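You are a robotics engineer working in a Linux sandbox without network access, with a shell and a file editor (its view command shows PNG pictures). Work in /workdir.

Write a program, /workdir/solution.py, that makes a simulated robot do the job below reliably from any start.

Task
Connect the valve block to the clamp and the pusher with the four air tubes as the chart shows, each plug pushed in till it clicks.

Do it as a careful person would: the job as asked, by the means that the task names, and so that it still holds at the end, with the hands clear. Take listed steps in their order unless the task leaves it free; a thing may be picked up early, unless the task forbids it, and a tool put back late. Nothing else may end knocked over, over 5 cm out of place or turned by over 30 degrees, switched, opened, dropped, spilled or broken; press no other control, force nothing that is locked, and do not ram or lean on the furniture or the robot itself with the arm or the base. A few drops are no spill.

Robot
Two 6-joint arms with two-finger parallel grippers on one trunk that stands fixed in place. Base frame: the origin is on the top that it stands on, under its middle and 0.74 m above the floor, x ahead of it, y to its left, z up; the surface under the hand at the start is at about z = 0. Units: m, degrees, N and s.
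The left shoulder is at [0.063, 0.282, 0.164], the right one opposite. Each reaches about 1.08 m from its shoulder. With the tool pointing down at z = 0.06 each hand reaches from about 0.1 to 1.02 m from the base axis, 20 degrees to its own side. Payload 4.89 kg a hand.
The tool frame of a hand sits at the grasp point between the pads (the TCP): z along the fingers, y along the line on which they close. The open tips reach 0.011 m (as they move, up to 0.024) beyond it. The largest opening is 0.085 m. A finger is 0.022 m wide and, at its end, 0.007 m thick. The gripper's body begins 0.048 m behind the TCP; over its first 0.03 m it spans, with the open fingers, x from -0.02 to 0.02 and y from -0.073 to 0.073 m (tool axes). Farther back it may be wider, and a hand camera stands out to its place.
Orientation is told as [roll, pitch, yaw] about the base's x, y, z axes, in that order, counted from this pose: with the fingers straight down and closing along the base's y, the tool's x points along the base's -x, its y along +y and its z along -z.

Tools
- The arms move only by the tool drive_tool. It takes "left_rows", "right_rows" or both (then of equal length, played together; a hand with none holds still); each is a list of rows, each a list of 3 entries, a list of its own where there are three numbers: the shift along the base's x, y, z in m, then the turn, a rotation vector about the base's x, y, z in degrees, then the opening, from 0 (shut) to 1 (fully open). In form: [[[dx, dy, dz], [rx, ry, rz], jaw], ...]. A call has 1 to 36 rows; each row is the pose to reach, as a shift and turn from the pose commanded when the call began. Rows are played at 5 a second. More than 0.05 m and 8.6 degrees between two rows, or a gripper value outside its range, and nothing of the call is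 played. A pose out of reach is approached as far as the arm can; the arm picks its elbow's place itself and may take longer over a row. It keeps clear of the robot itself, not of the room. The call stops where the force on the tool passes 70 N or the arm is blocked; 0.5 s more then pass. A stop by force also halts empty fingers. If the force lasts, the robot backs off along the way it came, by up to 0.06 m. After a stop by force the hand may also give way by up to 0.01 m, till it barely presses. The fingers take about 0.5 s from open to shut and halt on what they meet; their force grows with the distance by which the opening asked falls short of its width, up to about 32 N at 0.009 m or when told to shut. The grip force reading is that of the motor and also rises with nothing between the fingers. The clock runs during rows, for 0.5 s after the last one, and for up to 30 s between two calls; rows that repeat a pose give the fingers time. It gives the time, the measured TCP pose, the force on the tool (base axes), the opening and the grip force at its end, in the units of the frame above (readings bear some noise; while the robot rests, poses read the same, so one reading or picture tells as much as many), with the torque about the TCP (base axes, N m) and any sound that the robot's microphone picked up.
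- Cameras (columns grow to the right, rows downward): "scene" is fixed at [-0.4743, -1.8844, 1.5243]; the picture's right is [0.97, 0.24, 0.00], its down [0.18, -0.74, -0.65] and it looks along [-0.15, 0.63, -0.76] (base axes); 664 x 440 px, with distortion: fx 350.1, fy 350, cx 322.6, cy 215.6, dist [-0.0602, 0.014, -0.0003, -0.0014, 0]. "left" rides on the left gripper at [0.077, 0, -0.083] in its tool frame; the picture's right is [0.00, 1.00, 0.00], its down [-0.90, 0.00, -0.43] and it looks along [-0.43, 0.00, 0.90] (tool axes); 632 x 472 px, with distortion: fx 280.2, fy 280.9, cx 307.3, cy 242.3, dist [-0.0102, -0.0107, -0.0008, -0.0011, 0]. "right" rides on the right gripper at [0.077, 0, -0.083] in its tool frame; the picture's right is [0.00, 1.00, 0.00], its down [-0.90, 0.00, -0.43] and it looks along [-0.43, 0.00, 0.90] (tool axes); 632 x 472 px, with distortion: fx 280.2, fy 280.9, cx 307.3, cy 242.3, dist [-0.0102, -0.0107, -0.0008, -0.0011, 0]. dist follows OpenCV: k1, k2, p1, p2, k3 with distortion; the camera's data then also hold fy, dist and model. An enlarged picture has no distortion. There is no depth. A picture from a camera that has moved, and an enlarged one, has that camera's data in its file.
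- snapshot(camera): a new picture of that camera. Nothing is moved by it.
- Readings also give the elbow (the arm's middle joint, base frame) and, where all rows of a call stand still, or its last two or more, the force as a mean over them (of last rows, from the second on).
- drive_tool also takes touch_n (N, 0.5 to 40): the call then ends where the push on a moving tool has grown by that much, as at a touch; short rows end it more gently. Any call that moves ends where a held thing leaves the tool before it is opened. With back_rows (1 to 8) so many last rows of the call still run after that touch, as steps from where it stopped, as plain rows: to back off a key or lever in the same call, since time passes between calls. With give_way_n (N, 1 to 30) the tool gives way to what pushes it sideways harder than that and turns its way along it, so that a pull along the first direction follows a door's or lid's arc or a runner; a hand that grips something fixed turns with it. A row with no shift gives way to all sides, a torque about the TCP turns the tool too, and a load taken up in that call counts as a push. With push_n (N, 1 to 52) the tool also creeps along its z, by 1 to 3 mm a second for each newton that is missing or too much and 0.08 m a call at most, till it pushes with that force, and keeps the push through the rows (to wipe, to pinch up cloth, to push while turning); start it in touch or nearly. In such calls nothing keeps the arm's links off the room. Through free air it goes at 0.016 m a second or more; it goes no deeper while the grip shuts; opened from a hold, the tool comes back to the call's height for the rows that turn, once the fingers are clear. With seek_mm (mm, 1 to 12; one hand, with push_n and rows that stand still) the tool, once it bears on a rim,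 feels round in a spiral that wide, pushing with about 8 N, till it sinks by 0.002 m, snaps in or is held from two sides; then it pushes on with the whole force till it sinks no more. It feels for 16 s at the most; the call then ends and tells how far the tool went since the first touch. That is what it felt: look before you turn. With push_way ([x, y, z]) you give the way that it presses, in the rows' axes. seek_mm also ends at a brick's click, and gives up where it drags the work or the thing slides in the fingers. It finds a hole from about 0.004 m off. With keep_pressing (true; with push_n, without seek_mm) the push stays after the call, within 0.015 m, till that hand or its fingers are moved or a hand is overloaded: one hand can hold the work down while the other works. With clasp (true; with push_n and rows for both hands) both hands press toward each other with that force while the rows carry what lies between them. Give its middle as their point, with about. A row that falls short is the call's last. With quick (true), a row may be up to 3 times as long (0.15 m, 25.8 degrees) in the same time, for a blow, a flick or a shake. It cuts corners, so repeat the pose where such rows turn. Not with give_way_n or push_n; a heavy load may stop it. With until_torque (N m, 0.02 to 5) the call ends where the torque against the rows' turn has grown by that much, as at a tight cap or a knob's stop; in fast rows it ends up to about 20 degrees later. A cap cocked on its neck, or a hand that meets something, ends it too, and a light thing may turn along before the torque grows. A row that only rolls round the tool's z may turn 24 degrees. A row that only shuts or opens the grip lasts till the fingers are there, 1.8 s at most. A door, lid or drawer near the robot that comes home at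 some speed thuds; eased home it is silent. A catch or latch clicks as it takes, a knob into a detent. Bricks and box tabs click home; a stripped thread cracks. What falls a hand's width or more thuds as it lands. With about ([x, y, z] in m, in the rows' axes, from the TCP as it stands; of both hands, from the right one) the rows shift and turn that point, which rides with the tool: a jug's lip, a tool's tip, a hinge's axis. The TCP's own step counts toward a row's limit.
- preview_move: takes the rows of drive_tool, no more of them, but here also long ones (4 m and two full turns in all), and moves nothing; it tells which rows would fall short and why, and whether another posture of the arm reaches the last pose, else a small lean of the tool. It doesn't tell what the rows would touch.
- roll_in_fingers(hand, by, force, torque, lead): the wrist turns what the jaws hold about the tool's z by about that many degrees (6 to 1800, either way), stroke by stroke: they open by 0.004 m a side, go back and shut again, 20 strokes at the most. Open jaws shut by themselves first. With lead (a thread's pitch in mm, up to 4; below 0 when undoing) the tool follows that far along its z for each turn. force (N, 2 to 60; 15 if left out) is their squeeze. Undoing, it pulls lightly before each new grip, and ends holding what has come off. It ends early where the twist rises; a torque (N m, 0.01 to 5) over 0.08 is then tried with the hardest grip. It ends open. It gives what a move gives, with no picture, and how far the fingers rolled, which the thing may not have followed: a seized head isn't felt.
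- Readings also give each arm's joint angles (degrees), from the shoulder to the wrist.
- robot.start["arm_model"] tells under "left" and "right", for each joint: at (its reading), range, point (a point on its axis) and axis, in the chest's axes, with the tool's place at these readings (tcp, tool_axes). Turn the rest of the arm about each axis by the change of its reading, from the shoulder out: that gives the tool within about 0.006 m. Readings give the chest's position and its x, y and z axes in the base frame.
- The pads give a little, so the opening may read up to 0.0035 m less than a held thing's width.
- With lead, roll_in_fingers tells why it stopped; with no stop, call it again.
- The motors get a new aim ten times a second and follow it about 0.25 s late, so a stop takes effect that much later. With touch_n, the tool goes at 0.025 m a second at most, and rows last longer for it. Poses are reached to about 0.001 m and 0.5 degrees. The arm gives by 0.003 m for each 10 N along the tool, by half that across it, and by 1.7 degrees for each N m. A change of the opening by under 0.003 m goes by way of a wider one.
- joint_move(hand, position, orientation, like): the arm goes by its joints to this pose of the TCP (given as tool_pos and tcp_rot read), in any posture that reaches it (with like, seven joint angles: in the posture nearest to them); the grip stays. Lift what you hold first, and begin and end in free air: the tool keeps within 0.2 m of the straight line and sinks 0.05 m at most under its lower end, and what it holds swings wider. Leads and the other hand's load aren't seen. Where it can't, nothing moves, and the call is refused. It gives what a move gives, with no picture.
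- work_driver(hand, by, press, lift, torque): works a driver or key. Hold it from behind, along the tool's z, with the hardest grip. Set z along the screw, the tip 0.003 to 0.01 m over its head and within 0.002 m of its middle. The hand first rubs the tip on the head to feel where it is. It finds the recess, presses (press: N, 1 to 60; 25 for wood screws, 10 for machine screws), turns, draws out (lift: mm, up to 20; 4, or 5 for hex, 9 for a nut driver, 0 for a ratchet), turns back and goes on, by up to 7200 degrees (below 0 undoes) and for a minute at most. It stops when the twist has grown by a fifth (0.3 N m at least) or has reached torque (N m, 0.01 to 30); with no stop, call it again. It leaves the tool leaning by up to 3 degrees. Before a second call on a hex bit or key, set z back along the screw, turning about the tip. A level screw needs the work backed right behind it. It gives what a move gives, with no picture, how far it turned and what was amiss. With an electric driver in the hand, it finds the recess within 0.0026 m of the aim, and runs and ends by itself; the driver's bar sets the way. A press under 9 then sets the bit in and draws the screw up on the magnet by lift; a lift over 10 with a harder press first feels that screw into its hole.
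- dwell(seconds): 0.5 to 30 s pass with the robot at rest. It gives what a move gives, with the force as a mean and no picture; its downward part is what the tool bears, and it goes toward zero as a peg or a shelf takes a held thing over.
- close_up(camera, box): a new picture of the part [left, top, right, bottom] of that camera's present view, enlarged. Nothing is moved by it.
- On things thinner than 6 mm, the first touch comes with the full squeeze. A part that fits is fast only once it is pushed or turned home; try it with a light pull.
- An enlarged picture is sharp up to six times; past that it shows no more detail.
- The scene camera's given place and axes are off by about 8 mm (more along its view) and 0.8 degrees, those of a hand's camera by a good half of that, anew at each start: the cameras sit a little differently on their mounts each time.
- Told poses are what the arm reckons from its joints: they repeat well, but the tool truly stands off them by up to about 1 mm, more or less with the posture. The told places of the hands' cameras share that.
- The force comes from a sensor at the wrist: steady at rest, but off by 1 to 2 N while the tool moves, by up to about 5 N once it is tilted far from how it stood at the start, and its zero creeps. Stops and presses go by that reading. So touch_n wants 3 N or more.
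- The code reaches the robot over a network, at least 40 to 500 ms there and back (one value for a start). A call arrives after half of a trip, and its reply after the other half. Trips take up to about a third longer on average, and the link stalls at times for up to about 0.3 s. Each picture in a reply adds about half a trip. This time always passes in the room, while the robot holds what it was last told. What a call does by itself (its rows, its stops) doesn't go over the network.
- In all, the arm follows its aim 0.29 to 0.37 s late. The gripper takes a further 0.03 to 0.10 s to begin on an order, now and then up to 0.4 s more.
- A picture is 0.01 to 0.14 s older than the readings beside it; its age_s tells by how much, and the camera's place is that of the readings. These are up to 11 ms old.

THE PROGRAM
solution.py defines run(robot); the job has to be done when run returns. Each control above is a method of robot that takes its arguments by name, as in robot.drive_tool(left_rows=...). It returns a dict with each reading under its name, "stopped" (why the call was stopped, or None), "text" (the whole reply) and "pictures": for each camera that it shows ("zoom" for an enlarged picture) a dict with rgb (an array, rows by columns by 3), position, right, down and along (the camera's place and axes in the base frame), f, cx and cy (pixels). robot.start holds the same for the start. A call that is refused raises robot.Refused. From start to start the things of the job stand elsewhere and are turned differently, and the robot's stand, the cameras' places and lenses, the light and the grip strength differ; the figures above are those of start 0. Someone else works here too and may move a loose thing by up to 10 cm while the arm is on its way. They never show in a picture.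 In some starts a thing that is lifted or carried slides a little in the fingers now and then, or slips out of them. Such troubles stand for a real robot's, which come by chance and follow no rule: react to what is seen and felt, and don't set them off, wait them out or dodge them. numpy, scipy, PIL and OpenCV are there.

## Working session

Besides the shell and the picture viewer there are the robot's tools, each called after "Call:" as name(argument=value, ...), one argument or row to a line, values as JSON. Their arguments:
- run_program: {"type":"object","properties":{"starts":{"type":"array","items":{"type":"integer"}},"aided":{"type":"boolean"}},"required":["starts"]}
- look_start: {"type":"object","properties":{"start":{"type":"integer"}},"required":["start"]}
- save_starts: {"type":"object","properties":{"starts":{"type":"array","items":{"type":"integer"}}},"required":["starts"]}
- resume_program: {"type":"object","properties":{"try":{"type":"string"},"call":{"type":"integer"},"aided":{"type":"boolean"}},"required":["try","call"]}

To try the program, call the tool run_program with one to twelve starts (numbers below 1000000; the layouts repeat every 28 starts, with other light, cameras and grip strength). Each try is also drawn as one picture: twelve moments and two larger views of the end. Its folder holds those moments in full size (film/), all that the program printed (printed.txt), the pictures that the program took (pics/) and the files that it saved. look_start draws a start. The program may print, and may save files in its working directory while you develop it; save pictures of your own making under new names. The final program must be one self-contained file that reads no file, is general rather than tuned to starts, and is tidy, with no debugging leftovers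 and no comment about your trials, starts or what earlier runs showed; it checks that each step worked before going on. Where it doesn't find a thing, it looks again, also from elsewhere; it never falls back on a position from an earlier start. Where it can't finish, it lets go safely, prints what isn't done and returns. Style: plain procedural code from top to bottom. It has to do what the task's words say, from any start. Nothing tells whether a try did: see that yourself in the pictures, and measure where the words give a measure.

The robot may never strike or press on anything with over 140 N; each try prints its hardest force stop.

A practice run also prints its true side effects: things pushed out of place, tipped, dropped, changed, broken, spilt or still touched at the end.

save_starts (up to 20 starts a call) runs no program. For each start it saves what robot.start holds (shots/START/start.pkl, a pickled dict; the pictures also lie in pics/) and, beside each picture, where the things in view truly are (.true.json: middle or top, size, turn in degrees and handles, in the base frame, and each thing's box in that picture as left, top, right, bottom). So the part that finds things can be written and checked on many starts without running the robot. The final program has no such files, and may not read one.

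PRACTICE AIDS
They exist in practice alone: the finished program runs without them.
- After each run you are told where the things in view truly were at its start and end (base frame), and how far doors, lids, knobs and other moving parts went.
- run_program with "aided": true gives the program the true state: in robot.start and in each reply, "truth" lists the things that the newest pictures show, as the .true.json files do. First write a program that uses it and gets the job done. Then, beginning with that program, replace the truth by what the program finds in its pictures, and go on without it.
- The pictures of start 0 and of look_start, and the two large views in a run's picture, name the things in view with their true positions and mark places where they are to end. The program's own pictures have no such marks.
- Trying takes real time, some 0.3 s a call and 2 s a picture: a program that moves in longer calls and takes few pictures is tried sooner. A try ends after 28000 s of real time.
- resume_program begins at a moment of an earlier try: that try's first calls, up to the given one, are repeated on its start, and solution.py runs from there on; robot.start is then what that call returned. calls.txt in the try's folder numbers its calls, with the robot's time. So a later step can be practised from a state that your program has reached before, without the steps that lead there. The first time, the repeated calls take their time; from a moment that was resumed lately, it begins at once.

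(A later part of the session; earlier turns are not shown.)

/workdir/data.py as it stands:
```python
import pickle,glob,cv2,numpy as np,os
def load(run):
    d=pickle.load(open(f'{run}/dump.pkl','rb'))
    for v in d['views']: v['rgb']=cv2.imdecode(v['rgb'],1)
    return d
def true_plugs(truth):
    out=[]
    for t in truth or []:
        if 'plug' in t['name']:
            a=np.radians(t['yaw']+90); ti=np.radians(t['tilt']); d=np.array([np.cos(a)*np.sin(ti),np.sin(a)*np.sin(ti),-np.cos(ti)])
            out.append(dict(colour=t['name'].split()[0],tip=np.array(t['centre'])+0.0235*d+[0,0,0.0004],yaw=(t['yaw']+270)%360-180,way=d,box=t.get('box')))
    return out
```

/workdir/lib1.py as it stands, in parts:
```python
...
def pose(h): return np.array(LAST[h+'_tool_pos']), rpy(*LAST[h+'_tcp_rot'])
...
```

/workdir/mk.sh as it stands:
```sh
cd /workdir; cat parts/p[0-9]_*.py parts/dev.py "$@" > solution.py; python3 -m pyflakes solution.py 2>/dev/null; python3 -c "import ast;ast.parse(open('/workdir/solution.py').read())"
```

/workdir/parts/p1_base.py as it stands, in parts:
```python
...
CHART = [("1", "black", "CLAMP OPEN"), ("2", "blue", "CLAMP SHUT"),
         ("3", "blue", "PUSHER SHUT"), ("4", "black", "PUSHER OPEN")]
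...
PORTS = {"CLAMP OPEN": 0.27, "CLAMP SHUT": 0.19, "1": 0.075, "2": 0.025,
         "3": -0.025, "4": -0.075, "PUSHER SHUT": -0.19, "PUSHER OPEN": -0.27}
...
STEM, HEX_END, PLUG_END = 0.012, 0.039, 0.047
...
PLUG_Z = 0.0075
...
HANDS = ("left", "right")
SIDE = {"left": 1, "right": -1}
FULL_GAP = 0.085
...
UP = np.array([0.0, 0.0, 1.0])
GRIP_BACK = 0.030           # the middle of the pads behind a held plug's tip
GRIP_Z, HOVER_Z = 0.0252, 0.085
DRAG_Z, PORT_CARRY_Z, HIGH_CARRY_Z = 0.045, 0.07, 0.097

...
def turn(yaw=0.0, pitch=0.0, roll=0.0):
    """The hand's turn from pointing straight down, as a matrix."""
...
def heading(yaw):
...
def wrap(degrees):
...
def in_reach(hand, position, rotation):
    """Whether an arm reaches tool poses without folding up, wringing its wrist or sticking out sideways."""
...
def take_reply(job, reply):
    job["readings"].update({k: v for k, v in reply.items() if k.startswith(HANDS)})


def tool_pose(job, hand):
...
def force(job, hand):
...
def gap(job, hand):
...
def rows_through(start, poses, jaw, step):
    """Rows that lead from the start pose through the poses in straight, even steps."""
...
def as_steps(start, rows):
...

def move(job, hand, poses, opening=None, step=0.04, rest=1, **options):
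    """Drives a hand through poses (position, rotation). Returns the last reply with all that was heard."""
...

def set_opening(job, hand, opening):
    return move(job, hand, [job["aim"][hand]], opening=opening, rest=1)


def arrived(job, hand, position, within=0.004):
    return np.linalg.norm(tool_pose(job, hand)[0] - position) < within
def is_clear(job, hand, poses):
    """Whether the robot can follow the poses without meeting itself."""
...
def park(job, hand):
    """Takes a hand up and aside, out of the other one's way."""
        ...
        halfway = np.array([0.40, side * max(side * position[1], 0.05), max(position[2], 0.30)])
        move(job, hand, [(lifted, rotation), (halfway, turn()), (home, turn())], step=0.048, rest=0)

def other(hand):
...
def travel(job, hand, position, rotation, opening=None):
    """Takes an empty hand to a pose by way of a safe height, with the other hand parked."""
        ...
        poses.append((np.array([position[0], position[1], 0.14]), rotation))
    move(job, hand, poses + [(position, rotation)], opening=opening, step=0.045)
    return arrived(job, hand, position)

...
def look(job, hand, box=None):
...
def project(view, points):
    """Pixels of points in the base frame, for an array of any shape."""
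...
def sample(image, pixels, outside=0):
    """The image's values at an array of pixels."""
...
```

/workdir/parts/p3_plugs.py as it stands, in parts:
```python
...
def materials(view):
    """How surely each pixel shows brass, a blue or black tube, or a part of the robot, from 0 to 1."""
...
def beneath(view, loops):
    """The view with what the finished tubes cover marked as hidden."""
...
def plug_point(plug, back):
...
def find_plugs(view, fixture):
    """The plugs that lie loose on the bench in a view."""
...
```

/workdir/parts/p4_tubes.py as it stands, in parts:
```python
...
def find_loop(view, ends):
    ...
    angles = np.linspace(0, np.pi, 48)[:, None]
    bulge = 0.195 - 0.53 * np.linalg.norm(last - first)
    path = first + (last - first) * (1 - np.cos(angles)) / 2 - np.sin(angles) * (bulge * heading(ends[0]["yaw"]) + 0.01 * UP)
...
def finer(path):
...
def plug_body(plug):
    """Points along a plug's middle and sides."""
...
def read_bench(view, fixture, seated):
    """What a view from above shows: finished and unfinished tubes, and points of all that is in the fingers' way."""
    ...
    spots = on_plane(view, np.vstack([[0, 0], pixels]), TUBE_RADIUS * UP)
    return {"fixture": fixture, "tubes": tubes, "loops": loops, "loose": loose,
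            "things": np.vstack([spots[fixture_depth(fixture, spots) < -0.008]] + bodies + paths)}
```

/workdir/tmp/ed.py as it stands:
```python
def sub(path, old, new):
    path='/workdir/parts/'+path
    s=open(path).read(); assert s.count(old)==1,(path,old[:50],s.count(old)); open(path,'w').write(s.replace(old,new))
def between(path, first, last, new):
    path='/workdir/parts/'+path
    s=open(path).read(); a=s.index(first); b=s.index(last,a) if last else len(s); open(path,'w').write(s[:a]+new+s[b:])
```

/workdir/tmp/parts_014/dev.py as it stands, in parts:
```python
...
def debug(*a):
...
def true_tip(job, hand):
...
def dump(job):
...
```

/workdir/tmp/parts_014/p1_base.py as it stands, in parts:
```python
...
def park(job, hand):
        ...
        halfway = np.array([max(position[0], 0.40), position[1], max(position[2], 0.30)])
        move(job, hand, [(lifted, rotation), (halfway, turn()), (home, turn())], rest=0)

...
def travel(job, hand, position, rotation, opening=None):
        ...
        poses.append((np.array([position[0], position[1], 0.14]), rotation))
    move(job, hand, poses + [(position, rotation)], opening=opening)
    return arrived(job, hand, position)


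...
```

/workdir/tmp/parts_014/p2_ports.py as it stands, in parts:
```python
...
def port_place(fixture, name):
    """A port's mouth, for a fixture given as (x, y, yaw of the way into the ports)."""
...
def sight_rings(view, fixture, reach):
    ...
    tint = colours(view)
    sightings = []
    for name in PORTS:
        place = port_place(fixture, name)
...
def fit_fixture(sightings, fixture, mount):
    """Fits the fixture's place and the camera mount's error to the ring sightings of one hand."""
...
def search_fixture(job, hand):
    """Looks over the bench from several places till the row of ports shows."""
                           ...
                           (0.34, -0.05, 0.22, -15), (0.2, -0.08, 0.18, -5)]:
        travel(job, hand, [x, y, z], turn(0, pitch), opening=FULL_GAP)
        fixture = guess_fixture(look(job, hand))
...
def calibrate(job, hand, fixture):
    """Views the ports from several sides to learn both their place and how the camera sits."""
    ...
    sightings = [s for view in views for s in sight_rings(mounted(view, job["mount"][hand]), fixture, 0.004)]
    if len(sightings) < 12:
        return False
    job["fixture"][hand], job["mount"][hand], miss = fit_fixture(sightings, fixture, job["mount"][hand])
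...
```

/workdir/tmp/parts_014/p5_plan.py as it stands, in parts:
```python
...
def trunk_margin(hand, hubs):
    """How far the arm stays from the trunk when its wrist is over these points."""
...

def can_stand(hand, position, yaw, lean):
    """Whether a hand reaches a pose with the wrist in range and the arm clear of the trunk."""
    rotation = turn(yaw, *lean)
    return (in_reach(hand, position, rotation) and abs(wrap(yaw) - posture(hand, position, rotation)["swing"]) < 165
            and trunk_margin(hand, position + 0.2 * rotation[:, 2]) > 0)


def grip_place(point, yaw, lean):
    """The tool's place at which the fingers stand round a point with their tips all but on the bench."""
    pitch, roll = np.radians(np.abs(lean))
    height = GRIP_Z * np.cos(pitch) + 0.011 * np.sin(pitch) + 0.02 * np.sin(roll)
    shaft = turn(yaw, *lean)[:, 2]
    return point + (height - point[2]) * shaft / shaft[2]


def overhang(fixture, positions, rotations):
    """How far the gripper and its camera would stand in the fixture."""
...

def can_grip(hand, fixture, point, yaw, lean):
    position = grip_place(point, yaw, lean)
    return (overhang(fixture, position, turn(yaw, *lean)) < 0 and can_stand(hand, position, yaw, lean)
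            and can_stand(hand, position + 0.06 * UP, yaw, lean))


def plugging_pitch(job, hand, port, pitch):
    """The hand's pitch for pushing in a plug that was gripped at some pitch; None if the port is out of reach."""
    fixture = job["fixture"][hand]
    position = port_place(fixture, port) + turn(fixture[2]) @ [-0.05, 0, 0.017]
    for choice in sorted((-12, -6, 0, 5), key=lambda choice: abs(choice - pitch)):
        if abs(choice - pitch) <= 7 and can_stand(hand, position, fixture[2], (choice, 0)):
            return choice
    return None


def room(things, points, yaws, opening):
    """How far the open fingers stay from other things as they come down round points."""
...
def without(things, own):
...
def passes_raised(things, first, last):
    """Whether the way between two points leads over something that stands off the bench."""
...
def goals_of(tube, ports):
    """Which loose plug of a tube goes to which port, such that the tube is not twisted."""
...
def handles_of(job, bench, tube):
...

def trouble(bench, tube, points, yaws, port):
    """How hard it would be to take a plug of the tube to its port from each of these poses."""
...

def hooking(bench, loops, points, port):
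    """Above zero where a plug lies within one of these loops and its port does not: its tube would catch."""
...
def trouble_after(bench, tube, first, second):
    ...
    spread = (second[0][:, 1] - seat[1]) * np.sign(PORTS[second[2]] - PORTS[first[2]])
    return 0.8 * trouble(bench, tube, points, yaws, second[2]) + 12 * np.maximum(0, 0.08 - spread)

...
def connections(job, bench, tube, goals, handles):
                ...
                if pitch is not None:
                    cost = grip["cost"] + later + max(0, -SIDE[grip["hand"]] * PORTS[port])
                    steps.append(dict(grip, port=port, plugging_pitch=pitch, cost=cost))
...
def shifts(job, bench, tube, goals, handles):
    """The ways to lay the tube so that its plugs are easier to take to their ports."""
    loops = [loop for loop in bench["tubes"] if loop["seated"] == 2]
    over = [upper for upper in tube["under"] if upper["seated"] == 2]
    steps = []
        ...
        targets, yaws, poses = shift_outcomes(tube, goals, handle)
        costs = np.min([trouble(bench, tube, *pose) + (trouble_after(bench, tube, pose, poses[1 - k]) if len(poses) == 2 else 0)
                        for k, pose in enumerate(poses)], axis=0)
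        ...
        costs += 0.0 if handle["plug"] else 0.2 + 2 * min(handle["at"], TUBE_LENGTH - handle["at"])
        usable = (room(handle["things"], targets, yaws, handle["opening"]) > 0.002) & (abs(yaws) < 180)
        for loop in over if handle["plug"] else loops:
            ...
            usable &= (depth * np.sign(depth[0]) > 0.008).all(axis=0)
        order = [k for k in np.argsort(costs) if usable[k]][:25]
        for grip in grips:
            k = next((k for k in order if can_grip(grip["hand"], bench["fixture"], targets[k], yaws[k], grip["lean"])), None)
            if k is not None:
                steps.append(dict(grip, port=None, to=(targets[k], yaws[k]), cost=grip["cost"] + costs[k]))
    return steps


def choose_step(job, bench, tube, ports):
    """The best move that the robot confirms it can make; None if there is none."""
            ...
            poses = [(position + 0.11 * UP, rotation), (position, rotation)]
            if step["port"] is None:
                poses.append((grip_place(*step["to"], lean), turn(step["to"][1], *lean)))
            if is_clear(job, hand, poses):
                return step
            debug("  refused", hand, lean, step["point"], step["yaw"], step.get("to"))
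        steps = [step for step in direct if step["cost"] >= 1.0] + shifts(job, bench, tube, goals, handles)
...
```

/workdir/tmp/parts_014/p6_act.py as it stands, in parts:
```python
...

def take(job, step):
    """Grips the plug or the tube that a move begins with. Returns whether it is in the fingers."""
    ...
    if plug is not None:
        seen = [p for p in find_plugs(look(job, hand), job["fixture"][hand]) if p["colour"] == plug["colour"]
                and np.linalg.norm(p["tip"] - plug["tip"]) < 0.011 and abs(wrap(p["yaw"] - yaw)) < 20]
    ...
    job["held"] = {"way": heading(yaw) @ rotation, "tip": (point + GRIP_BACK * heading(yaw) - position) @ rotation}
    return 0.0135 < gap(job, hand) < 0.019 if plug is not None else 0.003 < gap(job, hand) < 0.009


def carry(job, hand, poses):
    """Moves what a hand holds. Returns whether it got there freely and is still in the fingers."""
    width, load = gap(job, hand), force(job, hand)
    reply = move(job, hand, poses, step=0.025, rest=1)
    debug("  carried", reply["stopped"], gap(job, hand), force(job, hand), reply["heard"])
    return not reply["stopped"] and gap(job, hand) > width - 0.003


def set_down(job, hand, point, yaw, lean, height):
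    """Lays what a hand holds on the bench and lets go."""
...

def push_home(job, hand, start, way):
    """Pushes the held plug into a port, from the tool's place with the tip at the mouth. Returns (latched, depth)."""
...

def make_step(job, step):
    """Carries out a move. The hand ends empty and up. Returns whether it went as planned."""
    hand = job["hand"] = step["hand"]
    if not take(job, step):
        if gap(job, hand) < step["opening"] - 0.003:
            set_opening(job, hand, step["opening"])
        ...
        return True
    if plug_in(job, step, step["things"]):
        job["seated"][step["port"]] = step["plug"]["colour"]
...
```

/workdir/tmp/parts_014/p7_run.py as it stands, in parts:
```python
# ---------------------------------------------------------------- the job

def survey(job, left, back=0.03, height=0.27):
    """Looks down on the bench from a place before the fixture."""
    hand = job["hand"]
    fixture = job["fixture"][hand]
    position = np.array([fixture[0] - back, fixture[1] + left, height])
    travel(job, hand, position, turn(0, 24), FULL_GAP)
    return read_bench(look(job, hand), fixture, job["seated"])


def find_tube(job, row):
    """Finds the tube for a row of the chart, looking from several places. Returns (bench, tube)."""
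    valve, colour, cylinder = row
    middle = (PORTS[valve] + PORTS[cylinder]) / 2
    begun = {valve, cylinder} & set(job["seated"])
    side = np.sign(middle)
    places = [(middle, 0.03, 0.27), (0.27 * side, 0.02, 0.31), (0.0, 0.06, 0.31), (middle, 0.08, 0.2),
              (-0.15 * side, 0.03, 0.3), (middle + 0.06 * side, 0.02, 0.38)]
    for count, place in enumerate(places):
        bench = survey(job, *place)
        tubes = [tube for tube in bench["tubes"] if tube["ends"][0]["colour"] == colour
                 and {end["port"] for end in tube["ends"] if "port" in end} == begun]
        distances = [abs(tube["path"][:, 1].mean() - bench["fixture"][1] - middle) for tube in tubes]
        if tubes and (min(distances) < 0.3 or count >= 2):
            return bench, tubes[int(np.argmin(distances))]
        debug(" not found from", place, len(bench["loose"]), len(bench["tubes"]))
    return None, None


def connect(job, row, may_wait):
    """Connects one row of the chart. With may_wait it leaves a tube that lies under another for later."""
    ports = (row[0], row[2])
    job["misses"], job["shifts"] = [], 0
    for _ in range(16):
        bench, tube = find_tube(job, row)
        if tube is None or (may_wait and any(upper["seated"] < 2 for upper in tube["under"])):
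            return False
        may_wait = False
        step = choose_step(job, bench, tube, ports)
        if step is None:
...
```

View /workdir/tmp/m.png

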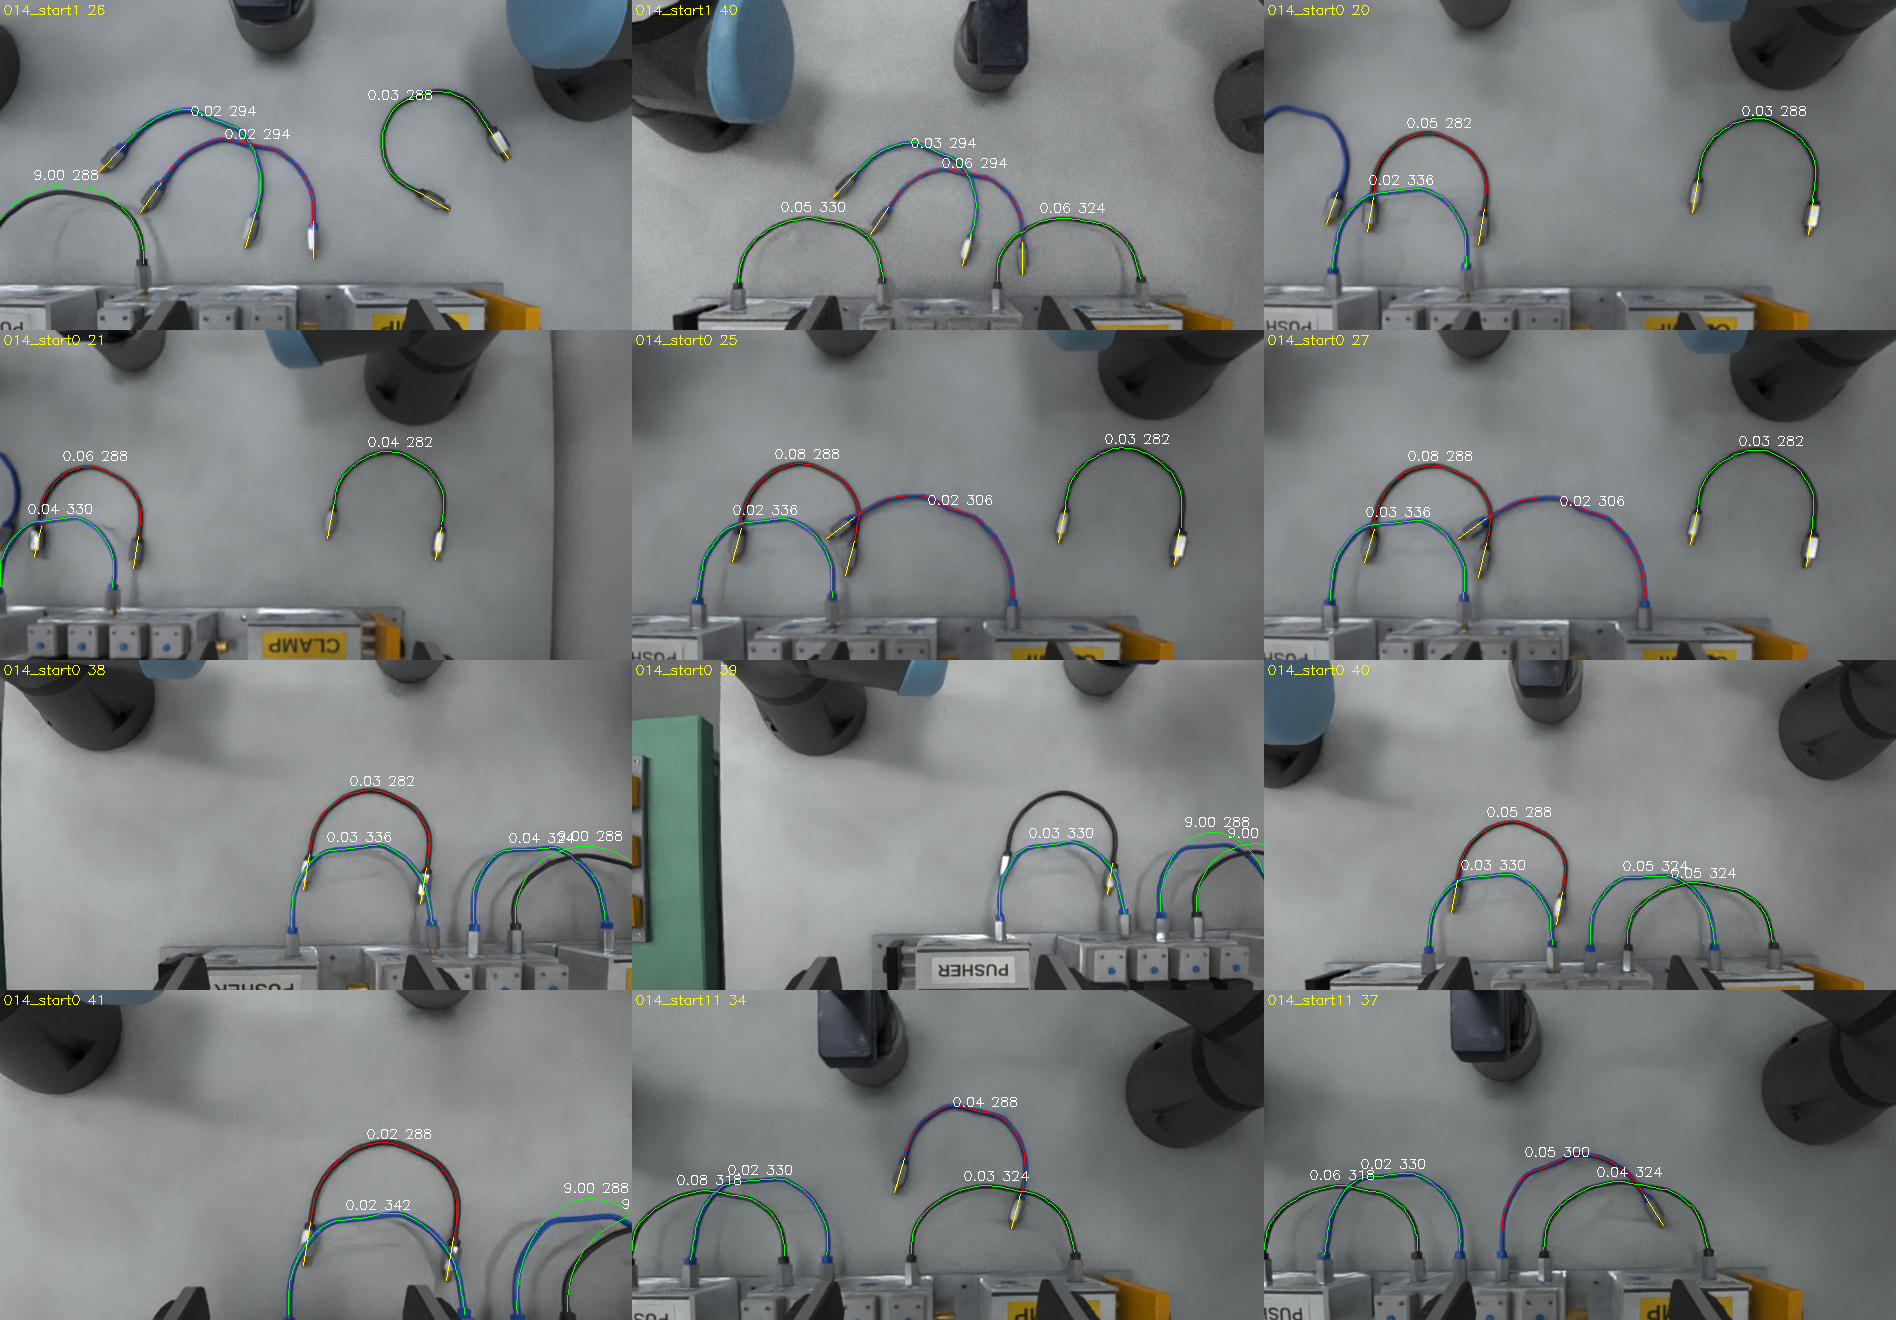

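```bash
cd /workdir && PYTHONPATH=tmp python - <<'E'
from ed import *
sub('p4_tubes.py','bulge = 0.195 - 0.53 *','bulge = 0.152 - 0.37 *')
p1='p1_base.py'
sub(p1,'''    job["readings"].update({k: v for k, v in reply.items() if k.startswith(HANDS)})
''','''    job["readings"].update({k: v for k, v in reply.items() if k.startswith(HANDS)})
    job["clicked"] |= "snap" in str(reply.get("heard"))
''')
between(p1,'def move(job','def set_opening','''def move(job, hand, poses, opening=None, step=0.045, rest=1, **options):
    """Drives a hand through poses (position, rotation). Returns whether it went all the way unhindered."""
    if opening is not None:
        job["jaw"][hand] = min(1.0, opening / FULL_GAP)
    poses = [(np.array(p, float), r) for p, r in poses]
    rows = rows_through(job["aim"][hand], poses, job["jaw"][hand], step)
    rows += rows[-1:] * rest
    while rows:
        batch, rows = rows[:36], rows[36:]
        reply = job["robot"].drive_tool(**{hand + "_rows": as_steps(job["aim"][hand], batch)}, **options)
        take_reply(job, reply)
        job["aim"][hand] = batch[-1][:2]
        if reply["stopped"] or not arrived(job, hand, batch[-1][0], 0.015):
            debug("   stop", str(reply["stopped"])[:90], tool_pose(job, hand)[0] - batch[-1][0]) if "as much as" not in str(reply["stopped"]) else 0
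            job["aim"][hand] = tool_pose(job, hand)
            return False
    return True


''')
sub(p1,'''    return move(job, hand, [job["aim"][hand]], opening=opening, rest=1)''','''    move(job, hand, [job["aim"][hand]], opening=opening)''')
sub(p1,'''(home, turn())], step=0.048, rest=0)''','''(home, turn())], rest=0)''')
sub(p1,'''    move(job, hand, poses + [(position, rotation)], opening=opening, step=0.045)
    return arrived(job, hand, position)''','''    move(job, hand, poses + [(position, rotation)], opening=opening)
    job["aim"][hand] = tool_pose(job, hand)
    return arrived(job, hand, position, 0.008)''')
sub(p1,'def arrived(job, hand, position, within=0.004):','def arrived(job, hand, position, within):')

p5='p5_plan.py'
between(p5,'def can_stand(','def overhang','''def can_stand(hand, position, yaw, lean):
    """Whether a hand reaches poses with its arm clear of the trunk."""
    rotation = turn(yaw, *lean)
    return in_reach(hand, position, rotation) & (trunk_margin(hand, position + 0.2 * rotation[..., 2]) > 0)


def grip_place(point, yaw, lean):
    """The tool's place at which the fingers stand round a point with their tips all but on the bench."""
    pitch, roll = np.radians(np.abs(lean))
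    height = GRIP_Z * np.cos(pitch) + 0.011 * np.sin(pitch) + 0.02 * np.sin(roll)
    shaft = turn(yaw, *lean)[..., 2]
    return point + (height - point[..., 2:]) * shaft / shaft[..., 2:]


''')
between(p5,'def can_grip(','def plugging_pitch','''def can_grip(hand, fixture, point, yaw, lean):
    position = grip_place(point, yaw, lean)
    return ((overhang(fixture, position, turn(yaw, *lean)) < 0) & can_stand(hand, position, yaw, lean)
            & can_stand(hand, position + 0.06 * UP, yaw, lean))


def reach_table(hands, fixture):
    """For a plug at each x, y and yaw, by how many cells it lies within the hands' reach; below zero outside."""
    x, y, yaws = (TABLE_START[k] + TABLE_CELL[k] * np.arange(count) for k, count in enumerate((36, 90, 25)))
    points = np.stack(np.broadcast_arrays(x[:, None, None], y[:, None], PLUG_Z), axis=-1)
    within = np.any([can_grip(hand, fixture, points, yaws, (pitch, 0)) for hand in hands for pitch in (0, 9, -12)], axis=0)
    within &= abs(y[:, None] - fixture[1]) < 0.48
    return ndimage.distance_transform_edt(within) - ndimage.distance_transform_edt(~within)


''')
sub(p1,'DRAG_Z, PORT_CARRY_Z','TABLE_START, TABLE_CELL = (-0.05, -0.7, -180.0), (0.015, 0.015, 15.0)\nDRAG_Z, PORT_CARRY_Z')
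between(p5,'def trouble(bench','def hooking','''def trouble(bench, tube, points, yaws):
    """How hard it would be to grip a plug of the tube at each of these poses."""
    own = np.vstack([finer(tube["path"])] + [plug_body(end) for end in tube["ends"] if "port" not in end])
    cells = (np.column_stack([points[:, :2], wrap(yaws)]) - TABLE_START) / TABLE_CELL
    reach = ndimage.map_coordinates(bench["reach"], cells.T, order=1, mode="nearest")
    space = room(without(bench["things"], own), points, yaws, 0.032)
    return 0.25 * np.maximum(0, 2.5 - reach) + np.clip(0.5 - reach / 2, 0, 1) + 40 * np.maximum(0, 0.015 - space)


''')
sub(p5,'0.8 * trouble(bench, tube, points, yaws, second[2])','0.8 * trouble(bench, tube, points, yaws)')
sub(p5,'''    loops = [loop for loop in bench["tubes"] if loop["seated"] == 2]
''','''    loops = bench["loops"]
    others = cKDTree(np.vstack([UP] + [finer(rest["path"]) for rest in bench["tubes"] if rest is not tube]))
''')
sub(p5,'''trouble(bench, tube, *pose) + (''','''trouble(bench, tube, *pose[:2]) + (''')
sub(p5,'''        usable = (room(''','''        if not tube["seated"]:
            costs += 0.4 * (others.query(tube["path"][::2] + (targets - handle["point"])[:, None])[0].min(axis=1) < 0.012)
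        usable = (room(''')
between(p5,'''        order = [k for k in np.argsort(costs)''','def choose_step','''        for grip in grips:
            possible = np.nonzero(usable & can_grip(grip["hand"], bench["fixture"], targets, yaws, grip["lean"]))[0]
            for k in possible[np.argsort(costs[possible])][:1]:
                steps.append(dict(grip, port=None, to=(targets[k], yaws[k]), cost=grip["cost"] + costs[k]))
    return steps


''')
sub(p5,'''cost = grip["cost"] + later + max(0, -SIDE[grip["hand"]] * PORTS[port])''','''cost = grip["cost"] + later + abs(pitch - grip["lean"][0]) / 30 + max(0, -SIDE[grip["hand"]] * PORTS[port])''')
sub(p5,'''            if is_clear(job, hand, poses):
                return step
''','''            if is_clear(job, hand, poses):
                return dict(step, loops=[loop for loop in bench["loops"] if loop["seen"]])
''')

p6='p6_act.py'
sub(p6,'''        seen = [p for p in find_plugs(look(job, hand), job["fixture"][hand]) if''','''        view = beneath(look(job, hand), step["loops"])
        seen = [p for p in find_plugs(view, job["fixture"][hand]) if''')
sub(p6,'''    return 0.0135 < gap(job, hand) < 0.019 if plug is not None else''','''    return holds_plug(job, hand) if plug is not None else''')
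sub(p6,'''def take(job, step):''','''def holds_plug(job, hand):
    return 0.0135 < gap(job, hand) < 0.019


def take(job, step):''')
between(p6,'def carry(','def set_down','''def carry(job, hand, poses):
    """Moves what a hand holds. Returns whether it got there freely and is still in the fingers."""
    width = gap(job, hand)
    freely = move(job, hand, poses, step=0.025)
    debug("  carried", freely, gap(job, hand), force(job, hand))
    return freely and gap(job, hand) > width - 0.003


''')
between(p6,'def push_home(','def make_step','''def press(job, hand, target, strength):
    """Pushes the held plug toward a place, up to a force, and eases off. Returns whether it has clicked."""
    rotation = job["aim"][hand][1]
    if holds_plug(job, hand) and move(job, hand, [(target, rotation)], step=0.034 / strength, rest=2, touch_n=strength):
        move(job, hand, [(tool_pose(job, hand)[0], rotation)], step=0.004, rest=0)
    debug("  press", strength, job["clicked"], (tool_pose(job, hand)[0] - target) * 1000, force(job, hand), gap(job, hand))
    return job["clicked"]


def push_home(job, hand, start, mouth, way):
    """Pushes a plug that has entered its port till it clicks, gripping it anew if it binds. Returns whether it holds."""
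    if press(job, hand, start + 0.021 * way, 17) or press(job, hand, start + 0.028 * way, 34):
        return True
    rotation = job["aim"][hand][1]
    square = mouth + (0.006 - GRIP_BACK) * way + (GRIP_Z - PLUG_Z) * UP
    set_opening(job, hand, 0.028)
    move(job, hand, [(square, rotation)], step=0.004, rest=0)
    set_opening(job, hand, 0.0)
    if press(job, hand, square + 0.018 * way, 30):
        return True
    return not move(job, hand, [(square - 0.02 * way, rotation)], step=0.002, touch_n=20) and holds_plug(job, hand)


def plug_in(job, step):
    """Brings the held plug to its port and pushes it in till it clicks. Returns whether it did."""
    hand, held = step["hand"], job["held"]
    fixture = job["fixture"][hand]
    mouth, way = port_place(fixture, step["port"]), heading(fixture[2])
    rotation = turn(fixture[2], step["plugging_pitch"])
    here, facing = job["aim"][hand]
    ready = mouth - rotation @ held["tip"] - 0.012 * way
    above = ready - 0.012 * way
    height = HIGH_CARRY_Z if passes_raised(step["things"], here, above) else PORT_CARRY_Z
    if not carry(job, hand, [([here[0], here[1], height], facing), ([above[0], above[1], height], rotation),
                             (ready, rotation)]):
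        return False
    job["clicked"] = False
    for aside, up in [(0, 0), (-0.0008, -0.0008), (0, 0.0012), (0.001, -0.0005)]:
        error = tip_error(job, hand)
        position, facing = tool_pose(job, hand)
        debug("  tip", None if error is None else error * 1000, held["tip"] * 1000, true_tip(job, hand))
        if error is None or np.linalg.norm(error) > 0.009:
            return False
        shift = mouth + rotation @ [0, aside, up] - (position + facing @ held["tip"] + error)
        start = job["aim"][hand][0] + shift
        freely = move(job, hand, [(start - 0.004 * way, rotation), (start + 0.006 * way, rotation)], step=0.003, touch_n=10)
        depth = (tool_pose(job, hand)[0] - position - shift) @ way
        debug("  in", freely, depth, force(job, hand))
        if freely or depth > 0.003:
            return push_home(job, hand, start, mouth, way)
        held["tip"] = held["tip"] - depth * held["way"]
        if not carry(job, hand, [(start + (min(depth, 0) - 0.008) * way, rotation)]) or depth < -0.008:
            return False
    return False


''')
sub(p6,'''plug_in(job, step, step["things"])''','''plug_in(job, step)''')
sub(p6,'''    if step["port"] is None:
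        job["shifts"] += 1
''','''    if step["port"] is None:
        job["shifts"] += 1
        job["spot"] = step["to"][0]
''')
sub(p6,'''    hand = job["hand"] = step["hand"]
''','''    hand = job["hand"] = step["hand"]
    job["spot"] = step["point"]
''')
open('/workdir/parts/p7_run.py','w').write('''# ---------------------------------------------------------------- the job

def learn_fixture(job):
    """Finds the ports and fits both hand cameras to them. Returns whether at least one hand can work."""
    for _ in range(2):
        for hand in ("right", "left"):
            if hand not in job["fixture"]:
                fixture = next(iter(job["fixture"].values()), None)
                if fixture is None:
                    fixture = search_fixture(job, hand)
                if fixture is not None:
                    calibrate(job, hand, fixture)
    if job["fixture"]:
        job["hand"], fixture = next(iter(job["fixture"].items()))
        job["reach"] = reach_table(job["fixture"], fixture)
    return bool(job["fixture"])


def survey(job, left, back, height):
    """Looks down on the bench from a place before the fixture."""
    y = np.clip(job["fixture"][job["hand"]][1] + left, -0.4, 0.32)
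    if SIDE[job["hand"]] * y < -0.22 and other(job["hand"]) in job["fixture"]:
        job["hand"] = other(job["hand"])
    fixture = job["fixture"][job["hand"]]
    travel(job, job["hand"], [fixture[0] - back, y, height], turn(0, 24), FULL_GAP)
    return dict(read_bench(look(job, job["hand"]), fixture, job["seated"]), reach=job["reach"])


def pick_tube(job, bench, row, sure):
    """The tube for a row: the one begun or last handled, else the outermost of its colour on the row's side."""
    valve, colour, cylinder = row
    begun = {valve, cylinder} & set(job["seated"])
    alike = [tube for tube in bench["tubes"] if tube["ends"][0]["colour"] == colour]
    tubes = [tube for tube in alike if {end["port"] for end in tube["ends"] if "port" in end} == begun]
    for tube in tubes:
        if begun or (job["spot"] is not None and np.linalg.norm(tube["path"] - job["spot"], axis=1).min() < 0.035):
            return tube
    side = np.sign(PORTS[cylinder])
    tube = max(tubes, key=lambda tube: side * tube["path"][:, 1].mean(), default=None)
    unpaired = [plug for plug in bench["loose"] if plug["colour"] == colour
                and not any(plug is end for pair in alike for end in pair["ends"])]
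    if tube is not None and sure and any(side * (plug["tip"][1] - tube["path"][:, 1].mean()) > 0 for plug in unpaired):
        return None
    return tube


def find_tube(job, row):
    """Finds the tube for a row of the chart, looking from several places. Returns (bench, tube)."""
    side = np.sign(PORTS[row[2]])
    first = 0.18 * side
    if job["spot"] is not None:
        first = (job["spot"][1] - job["fixture"][job["hand"]][1] + (PORTS[row[0]] + PORTS[row[2]]) / 2) / 2
    places = [(first, 0.03, 0.27), (first - 0.12 * side, 0.07, 0.27), (first + 0.12 * side, 0.0, 0.31),
              (first - 0.04 * side, 0.1, 0.2), (-0.15 * side, 0.03, 0.3), (0.0, 0.0, 0.3), (0.3 * side, 0.06, 0.24)]
    for count, place in enumerate(places):
        bench = survey(job, *place)
        tube = pick_tube(job, bench, row, sure=count < 3)
        if tube is not None:
            return bench, tube
        debug(" not found from", len(VIEWS) - 1, place, len(bench["loose"]), len(bench["tubes"]))
    return None, None


def connect(job, row, may_wait):
    """Connects one row of the chart. With may_wait it leaves a tube that lies under another for later."""
    ports = (row[0], row[2])
    job.update(misses=[], shifts=0, spot=None)
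    for _ in range(12):
        if all(port in job["seated"] for port in ports):
            return
        bench, tube = find_tube(job, row)
        if tube is None or (may_wait and any(upper["seated"] < 2 for upper in tube["under"])):
            return
        may_wait = False
        step = choose_step(job, bench, tube, ports)
        if step is None:
            debug(" no move")
            return
        debug(" move", row, len(VIEWS) - 1, {k: step[k] for k in ("hand", "point", "yaw", "lean", "opening", "at", "port", "cost")}, step.get("to"))
        if not make_step(job, step):
            job["misses"].append(step["point"])


def inspect_rows(job):
    """Looks the work over. Returns the rows whose tube runs from port to port with no stem showing."""
    good = set()
    for left in (0.13, -0.13, 0.2, -0.2, 0.05, -0.05):
        rows = [row for row in CHART if row not in good and PORTS[row[2]] * left > 0 and {row[0], row[2]} <= set(job["seated"])]
        if rows:
            bench = survey(job, left, 0.04, 0.25)
            for row, loop in itertools.product(rows, bench["loops"]):
                stems = np.array([plug_point(end, STEM + np.linspace(0.001, 0.005, 5)) for end in loop["ends"]])
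                brass = sample(materials(bench["view"])["brass"], project(bench["view"], stems))
                if loop["ends"][0]["port"] == row[0] and loop["seen"] and brass.max() < 0.5:
                    good.add(row)
                debug(" inspect", row, loop["seen"], brass.max()) if loop["ends"][0]["port"] == row[0] else 0
    return good


def clear_away(job):
    """Puts down whatever a hand still holds and takes both hands out of the way."""
    for hand in sorted(HANDS, key=lambda hand: job["aim"][hand][0][2]):
        if gap(job, hand) < 0.02:
            position, rotation = job["aim"][hand]
            move(job, hand, [([position[0], position[1], GRIP_Z], rotation)], step=0.02, touch_n=4)
            let_go(job, hand)
        park(job, hand)


def run(robot):
    job = {"robot": robot, "readings": {}, "clicked": False, "jaw": {hand: 1.0 for hand in HANDS},
           "mount": {hand: np.zeros(6) for hand in HANDS}, "fixture": {}, "seated": {}}
    take_reply(job, robot.start)
    job["aim"] = {hand: tool_pose(job, hand) for hand in HANDS}
    good = set()
    try:
        if learn_fixture(job):
            for may_wait in (True, True, False, False):
                for row in reversed(CHART):
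                    connect(job, row, may_wait)
            good = inspect_rows(job)
        else:
            print("The ports were not found.")
    except robot.Refused as refusal:
        print("The robot refused a call:", refusal)
    finally:
        dump(job)
    clear_away(job)
    for valve, colour, cylinder in CHART:
        state = "connected" if (valve, colour, cylinder) in good else "NOT DONE"
        print(f"Port {valve} to {cylinder} with a {colour} tube: {state}.")
''')
sub('p4_tubes.py','return {"fixture": fixture, "tubes"','return {"view": view, "fixture": fixture, "tubes"')
p2='p2_ports.py'
between(p2,'''    if len(sightings) < 12:
        return False''',None,'''    if len(sightings) >= 12:
        fixture, job["mount"][hand], miss = fit_fixture(sightings, fixture, job["mount"][hand])
        debug("calibrated", hand, len(views), len(sightings), fixture, job["mount"][hand], miss)
        if miss < 0.6:
            job["fixture"][hand] = fixture


''')
sub(p2,'''        travel(job, hand, [x, y, z], turn(0, pitch), opening=FULL_GAP)''','''        travel(job, hand, [x, -SIDE[hand] * y, z], turn(0, pitch), FULL_GAP)''')
sub(p2,'''    sightings = []
    stations =''','''    sightings, job["mount"][hand] = [], np.zeros(6)
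    stations =''')
E
cat tmp/e7.py | head -30
```

```text
import sys,time; sys.path.insert(0,'.')
from data import *; from mont import mont; from build import lib,draw
g=lib(); globals().update(g)
np.set_printoptions(precision=3,suppress=True)
def plan(job,v,seated,row):
    t0=time.time(); b=read_bench(v,job['fixture'][v['hand']],seated); t1=time.time()
    mid=(PORTS[row[0]]+PORTS[row[2]])/2; begun={row[0],row[2]}&set(seated)
    ts=[t for t in b['tubes'] if t['ends'][0]['colour']==row[1] and {e['port'] for e in t['ends'] if 'port' in e}==begun]
    if not ts: print('none'); return
    t=min(ts,key=lambda t:abs(t['path'][:,1].mean()-b['fixture'][1]-mid))
    goals,hs=goals_of(t,(row[0],row[2])),handles_of(job,b,t)
    c=connections(job,b,t,goals,hs); t2=time.time(); sh=shifts(job,b,t,goals,hs)
    print(v['n'],row,'under',[(u['ends'][0]['colour'],u['seated']) for u in t['under']],len(b['things']),'t %.1f %.1f %.1f'%(t1-t0,t2-t1,time.time()-t2))
    for m in sorted(c,key=lambda m:m['cost'])[:1]+sorted(sh,key=lambda m:m['cost'])[:1]:
        print('    ',m['hand'],m['point'],round(m['yaw']),m['lean'],'at %.3f'%m['at'],m['port'] or (m['to'][0],round(m['to'][1])),round(m['cost'],2))
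if __name__=='__main__':
    d=load(f'runs/013_start11'); job=dict(d['job'],hand='right',misses=[],shifts=0)
    K={'4':'black','PUSHER OPEN':'black'}; B={**K,'3':'blue','PUSHER SHUT':'blue'}
    for n,seated,row in ((13,{},3),(18,{'4':'black'},3),(25,K,2),(33,K,2),(36,{**K,'3':'blue'},2),(42,B,1),(43,B,0),(48,{**B,'1':'black'},0)):
        plan(job,d['views'][n],seated,CHART[row])
    for s in (1,15,17,19):
        d=load(f'runs/011_start{s}'); job=dict(d['job'],hand='right',misses=[],shifts=0); print(s)
        for n,row in ((8,3),(8,2),(16,1),(16,0)): plan(job,d['views'][n],{},CHART[row])
```

```bash
cd /workdir && PYTHONPATH=tmp python - <<'E'
from ed import *
sub('p7_run.py','        if gap(job, hand) < 0.02:\n','        if job["jaw"][hand] < 0.05:\n')
E
cat > tmp/e8.py <<'E'
import sys,time; sys.path.insert(0,'.')
from data import *; from build import lib,draw
g=lib(); globals().update(g)
np.set_printoptions(precision=3,suppress=True)
def plan(job,v,row):
    job['seated']=v['seated']
    t0=time.time(); b=dict(read_bench(v,job['fixture'][v['hand']],v['seated']),reach=job['reach']); t1=time.time()
    t=pick_tube(job,b,row,True)
    if t is None: print(v['n'],'none'); return
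    goals,hs=goals_of(t,(row[0],row[2])),handles_of(job,b,t)
    c=connections(job,b,t,goals,hs); t2=time.time(); sh=shifts(job,b,t,goals,hs)
    print(v['n'],row,[plug_point(e,.03)[:2] for e in t['ends']],'under',[(u['ends'][0]['colour'],u['seated']) for u in t['under']],'t %.1f %.1f %.1f'%(t1-t0,t2-t1,time.time()-t2))
    for m in sorted(c,key=lambda m:m['cost'])[:1]+sorted(sh,key=lambda m:m['cost'])[:1]:
        print('    ',m['hand'],m['point'],round(m['yaw']),m['lean'],'at %.3f'%m['at'],m['port'] or (m['to'][0],round(m['to'][1])),round(m['cost'],2))
for a in sys.argv[1:]:
    run,ns=a.split(':'); d=load('runs/'+run); job=dict(d['job'],hand='right',misses=[],shifts=0,spot=None)
    t0=time.time(); job['reach']=reach_table(job['fixture'],job['fixture']['right']); print(run,'table %.1f s'%(time.time()-t0))
    for x in ns.split(','):
        n,r=map(int,x.split('/')); plan(job,d['views'][n],CHART[r])
E
python tmp/e8.py 014_start11:13/3,19/2,27/0,30/0,34/1,37/1,38/1,45/1 014_start1:13/3,19/2,20/2,32/0,35/0 014_start5:19/2 014_start7:19/2,36/0
```

```text
014_start11 table 0.5 s
13 ('4', 'black', 'PUSHER OPEN') [array([ 0.198, -0.217]), array([ 0.191, -0.061])] under [] t 1.0 0.0 0.4
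     right [ 0.198 -0.217  0.007] 1 (6, 0) at 0.000 PUSHER OPEN 0.19
     right [ 0.191 -0.061  0.007] 1 (0, 0) at 0.282 (array([ 0.161, -0.061,  0.007]), 1) 1.34
19 ('3', 'blue', 'PUSHER SHUT') [array([ 0.134, -0.292]), array([ 0.232, -0.165])] under [('black', 2)] t 1.0 0.0 0.5
     right [ 0.132 -0.136  0.003] 15 (12, 0) at 0.192 (array([0.132, 0.014, 0.003]), 15) 1.97
27 ('1', 'black', 'CLAMP OPEN') [array([0.182, 0.129]), array([0.109, 0.255])] under [] t 0.9 0.0 0.2
     right [0.182 0.129 0.007] 32 (6, 0) at 0.000 1 3.01
     right [0.182 0.129 0.007] 32 (12, 0) at 0.000 (array([0.212, 0.129, 0.007]), 32) 4.35
30 ('1', 'black', 'CLAMP OPEN') [array([0.287, 0.057]), array([0.124, 0.252])] under [] t 0.9 0.0 0.0
     left [0.14  0.106 0.008] -51 (12, 0) at 0.156 (array([0.201, 0.137, 0.008]), -96) 3.16
34 ('2', 'blue', 'CLAMP SHUT') [array([0.163, 0.039]), array([0.213, 0.193])] under [('black', 2)] t 0.8 0.0 0.2
     left [0.163 0.039 0.007] -17 (0, 0) at 0.000 2 1.3
     left [0.163 0.039 0.007] -17 (0, 0) at 0.000 (array([0.163, 0.009, 0.007]), -17) 2.07
37 ('2', 'blue', 'CLAMP SHUT') [array([0.285, 0.006]), array([0.217, 0.195])] under [('black', 2)] t 0.8 0.0 0.0
     left [0.156 0.072 0.008] -62 (0, 0) at 0.156 (array([0.169, 0.082, 0.008]), -72) 2.13
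38 ('2', 'blue', 'CLAMP SHUT') [array([0.285, 0.006]), array([0.118, 0.174])] under [] t 0.8 0.0 0.1
     right [0.133 0.037 0.008] -31 (12, 0) at 0.156 (array([0.17 , 0.069, 0.008]), -63) 3.44
45 ('2', 'blue', 'CLAMP SHUT') [array([0.285, 0.006]), array([0.105, 0.161])] under [] t 0.8 0.0 0.1
     right [0.13  0.029 0.008] -28 (12, 0) at 0.156 (array([0.138, 0.012, 0.008]), -18) 4.01
014_start1 table 0.4 s
13 ('4', 'black', 'PUSHER OPEN') [array([ 0.204, -0.1  ]), array([0.275, 0.039])] under [] t 0.8 0.0 0.4
     right [ 0.204 -0.1    0.007] -28 (0, 0) at 0.000 PUSHER OPEN 0.24
     right [ 0.204 -0.1    0.007] -28 (0, 0) at 0.000 (array([ 0.174, -0.1  ,  0.007]), -28) 1.53
19 ('3', 'blue', 'PUSHER SHUT') [array([ 0.221, -0.366]), array([ 0.274, -0.215])] under [('black', 2)] t 1.0 0.0 0.4
     left [ 0.221 -0.366  0.007] -20 (12, 0) at 0.000 PUSHER SHUT 6.2
     right [ 0.203 -0.201  0.003] 8 (0, 0) at 0.228 (array([ 0.143, -0.171,  0.003]), 8) 2.39
20 ('3', 'blue', 'PUSHER SHUT') [array([ 0.183, -0.205]), array([ 0.274, -0.03 ])] under [] t 0.9 0.0 0.4
     right [ 0.274 -0.03   0.007] -15 (0, 0) at 0.288 3 0.06
     right [ 0.274 -0.03   0.007] -15 (0, 0) at 0.288 (array([0.184, 0.06 , 0.007]), -15) 1.31
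32 ('1', 'black', 'CLAMP OPEN') [array([0.163, 0.29 ]), array([0.239, 0.202])] under [] t 1.1 0.0 0.4
     right [0.239 0.202 0.007] 61 (0, 0) at 0.282 1 0.54
     right [0.239 0.202 0.007] 61 (0, 0) at 0.282 (array([0.269, 0.202, 0.007]), 61) 1.36
35 ('1', 'black', 'CLAMP OPEN') [array([0.336, 0.005]), array([0.198, 0.204])] under [] t 1.1 0.0 0.1
     right [0.198 0.204 0.007] 68 (0, 8) at 0.294 CLAMP OPEN 0.96
     right [0.195 0.06  0.008] -59 (0, 0) at 0.156 (array([0.224, 0.073, 0.008]), -79) 1.48
014_start5 table 0.4 s
19 ('3', 'blue', 'PUSHER SHUT') [array([ 0.372, -0.42 ]), array([ 0.331, -0.266])] under [] t 0.9 0.0 0.5
     right [ 0.372 -0.42   0.007] 13 (0, 0) at 0.000 PUSHER SHUT 2.32
     right [ 0.279 -0.283  0.003] 31 (12, 0) at 0.246 (array([ 0.219, -0.103,  0.003]), 31) 2.2
014_start7 table 0.4 s
19 ('3', 'blue', 'PUSHER SHUT') [array([ 0.247, -0.317]), array([ 0.3  , -0.167])] under [('black', 2)] t 0.9 0.0 0.6
     right [ 0.247 -0.317  0.007] -21 (12, 0) at 0.000 PUSHER SHUT 2.22
     right [ 0.248 -0.152  0.003] -3 (0, 0) at 0.246 (array([ 0.188, -0.002,  0.003]), -3) 1.57
36 ('1', 'black', 'CLAMP OPEN') [array([0.272, 0.463]), array([0.348, 0.324])] under [] t 0.9 0.0 0.4
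     left [0.348 0.324 0.007] 29 (0, 0) at 0.282 1 0.21
     left [0.348 0.324 0.007] 29 (0, 0) at 0.282 (array([0.318, 0.324, 0.007]), 29) 1.1
```

```bash
cd /workdir && sh mk.sh && python -m pyflakes solution.py 2>/dev/null | head; python -c "import ast;ast.parse(open('solution.py').read())"; cat > rep.sh <<'E'
#!/bin/sh
# rep.sh NNN : compact report of a batch
for r in runs/$1_*; do
 echo "$r moves $(grep -c '^ move' $r/log.txt) shifts $(grep -c 'port:None' $r/log.txt) notfound $(grep -c 'not found' $r/log.txt) refused $(grep -c refused $r/log.txt) notdown $(grep -c 'not down' $r/log.txt) rim $(grep -c '  in False' $r/log.txt) hard $(grep -c 'press 34' $r/log.txt) regrip $(grep -c 'press 30' $r/log.txt) lost $(grep -c 'carried False' $r/log.txt) stops $(grep -c '   stop' $r/log.txt) nohover $(grep -c 'hover ()' $r/log.txt) notdone $(grep -c 'NOT DONE' $r/printed.txt)"
done
E
```

```text
(no output)
```

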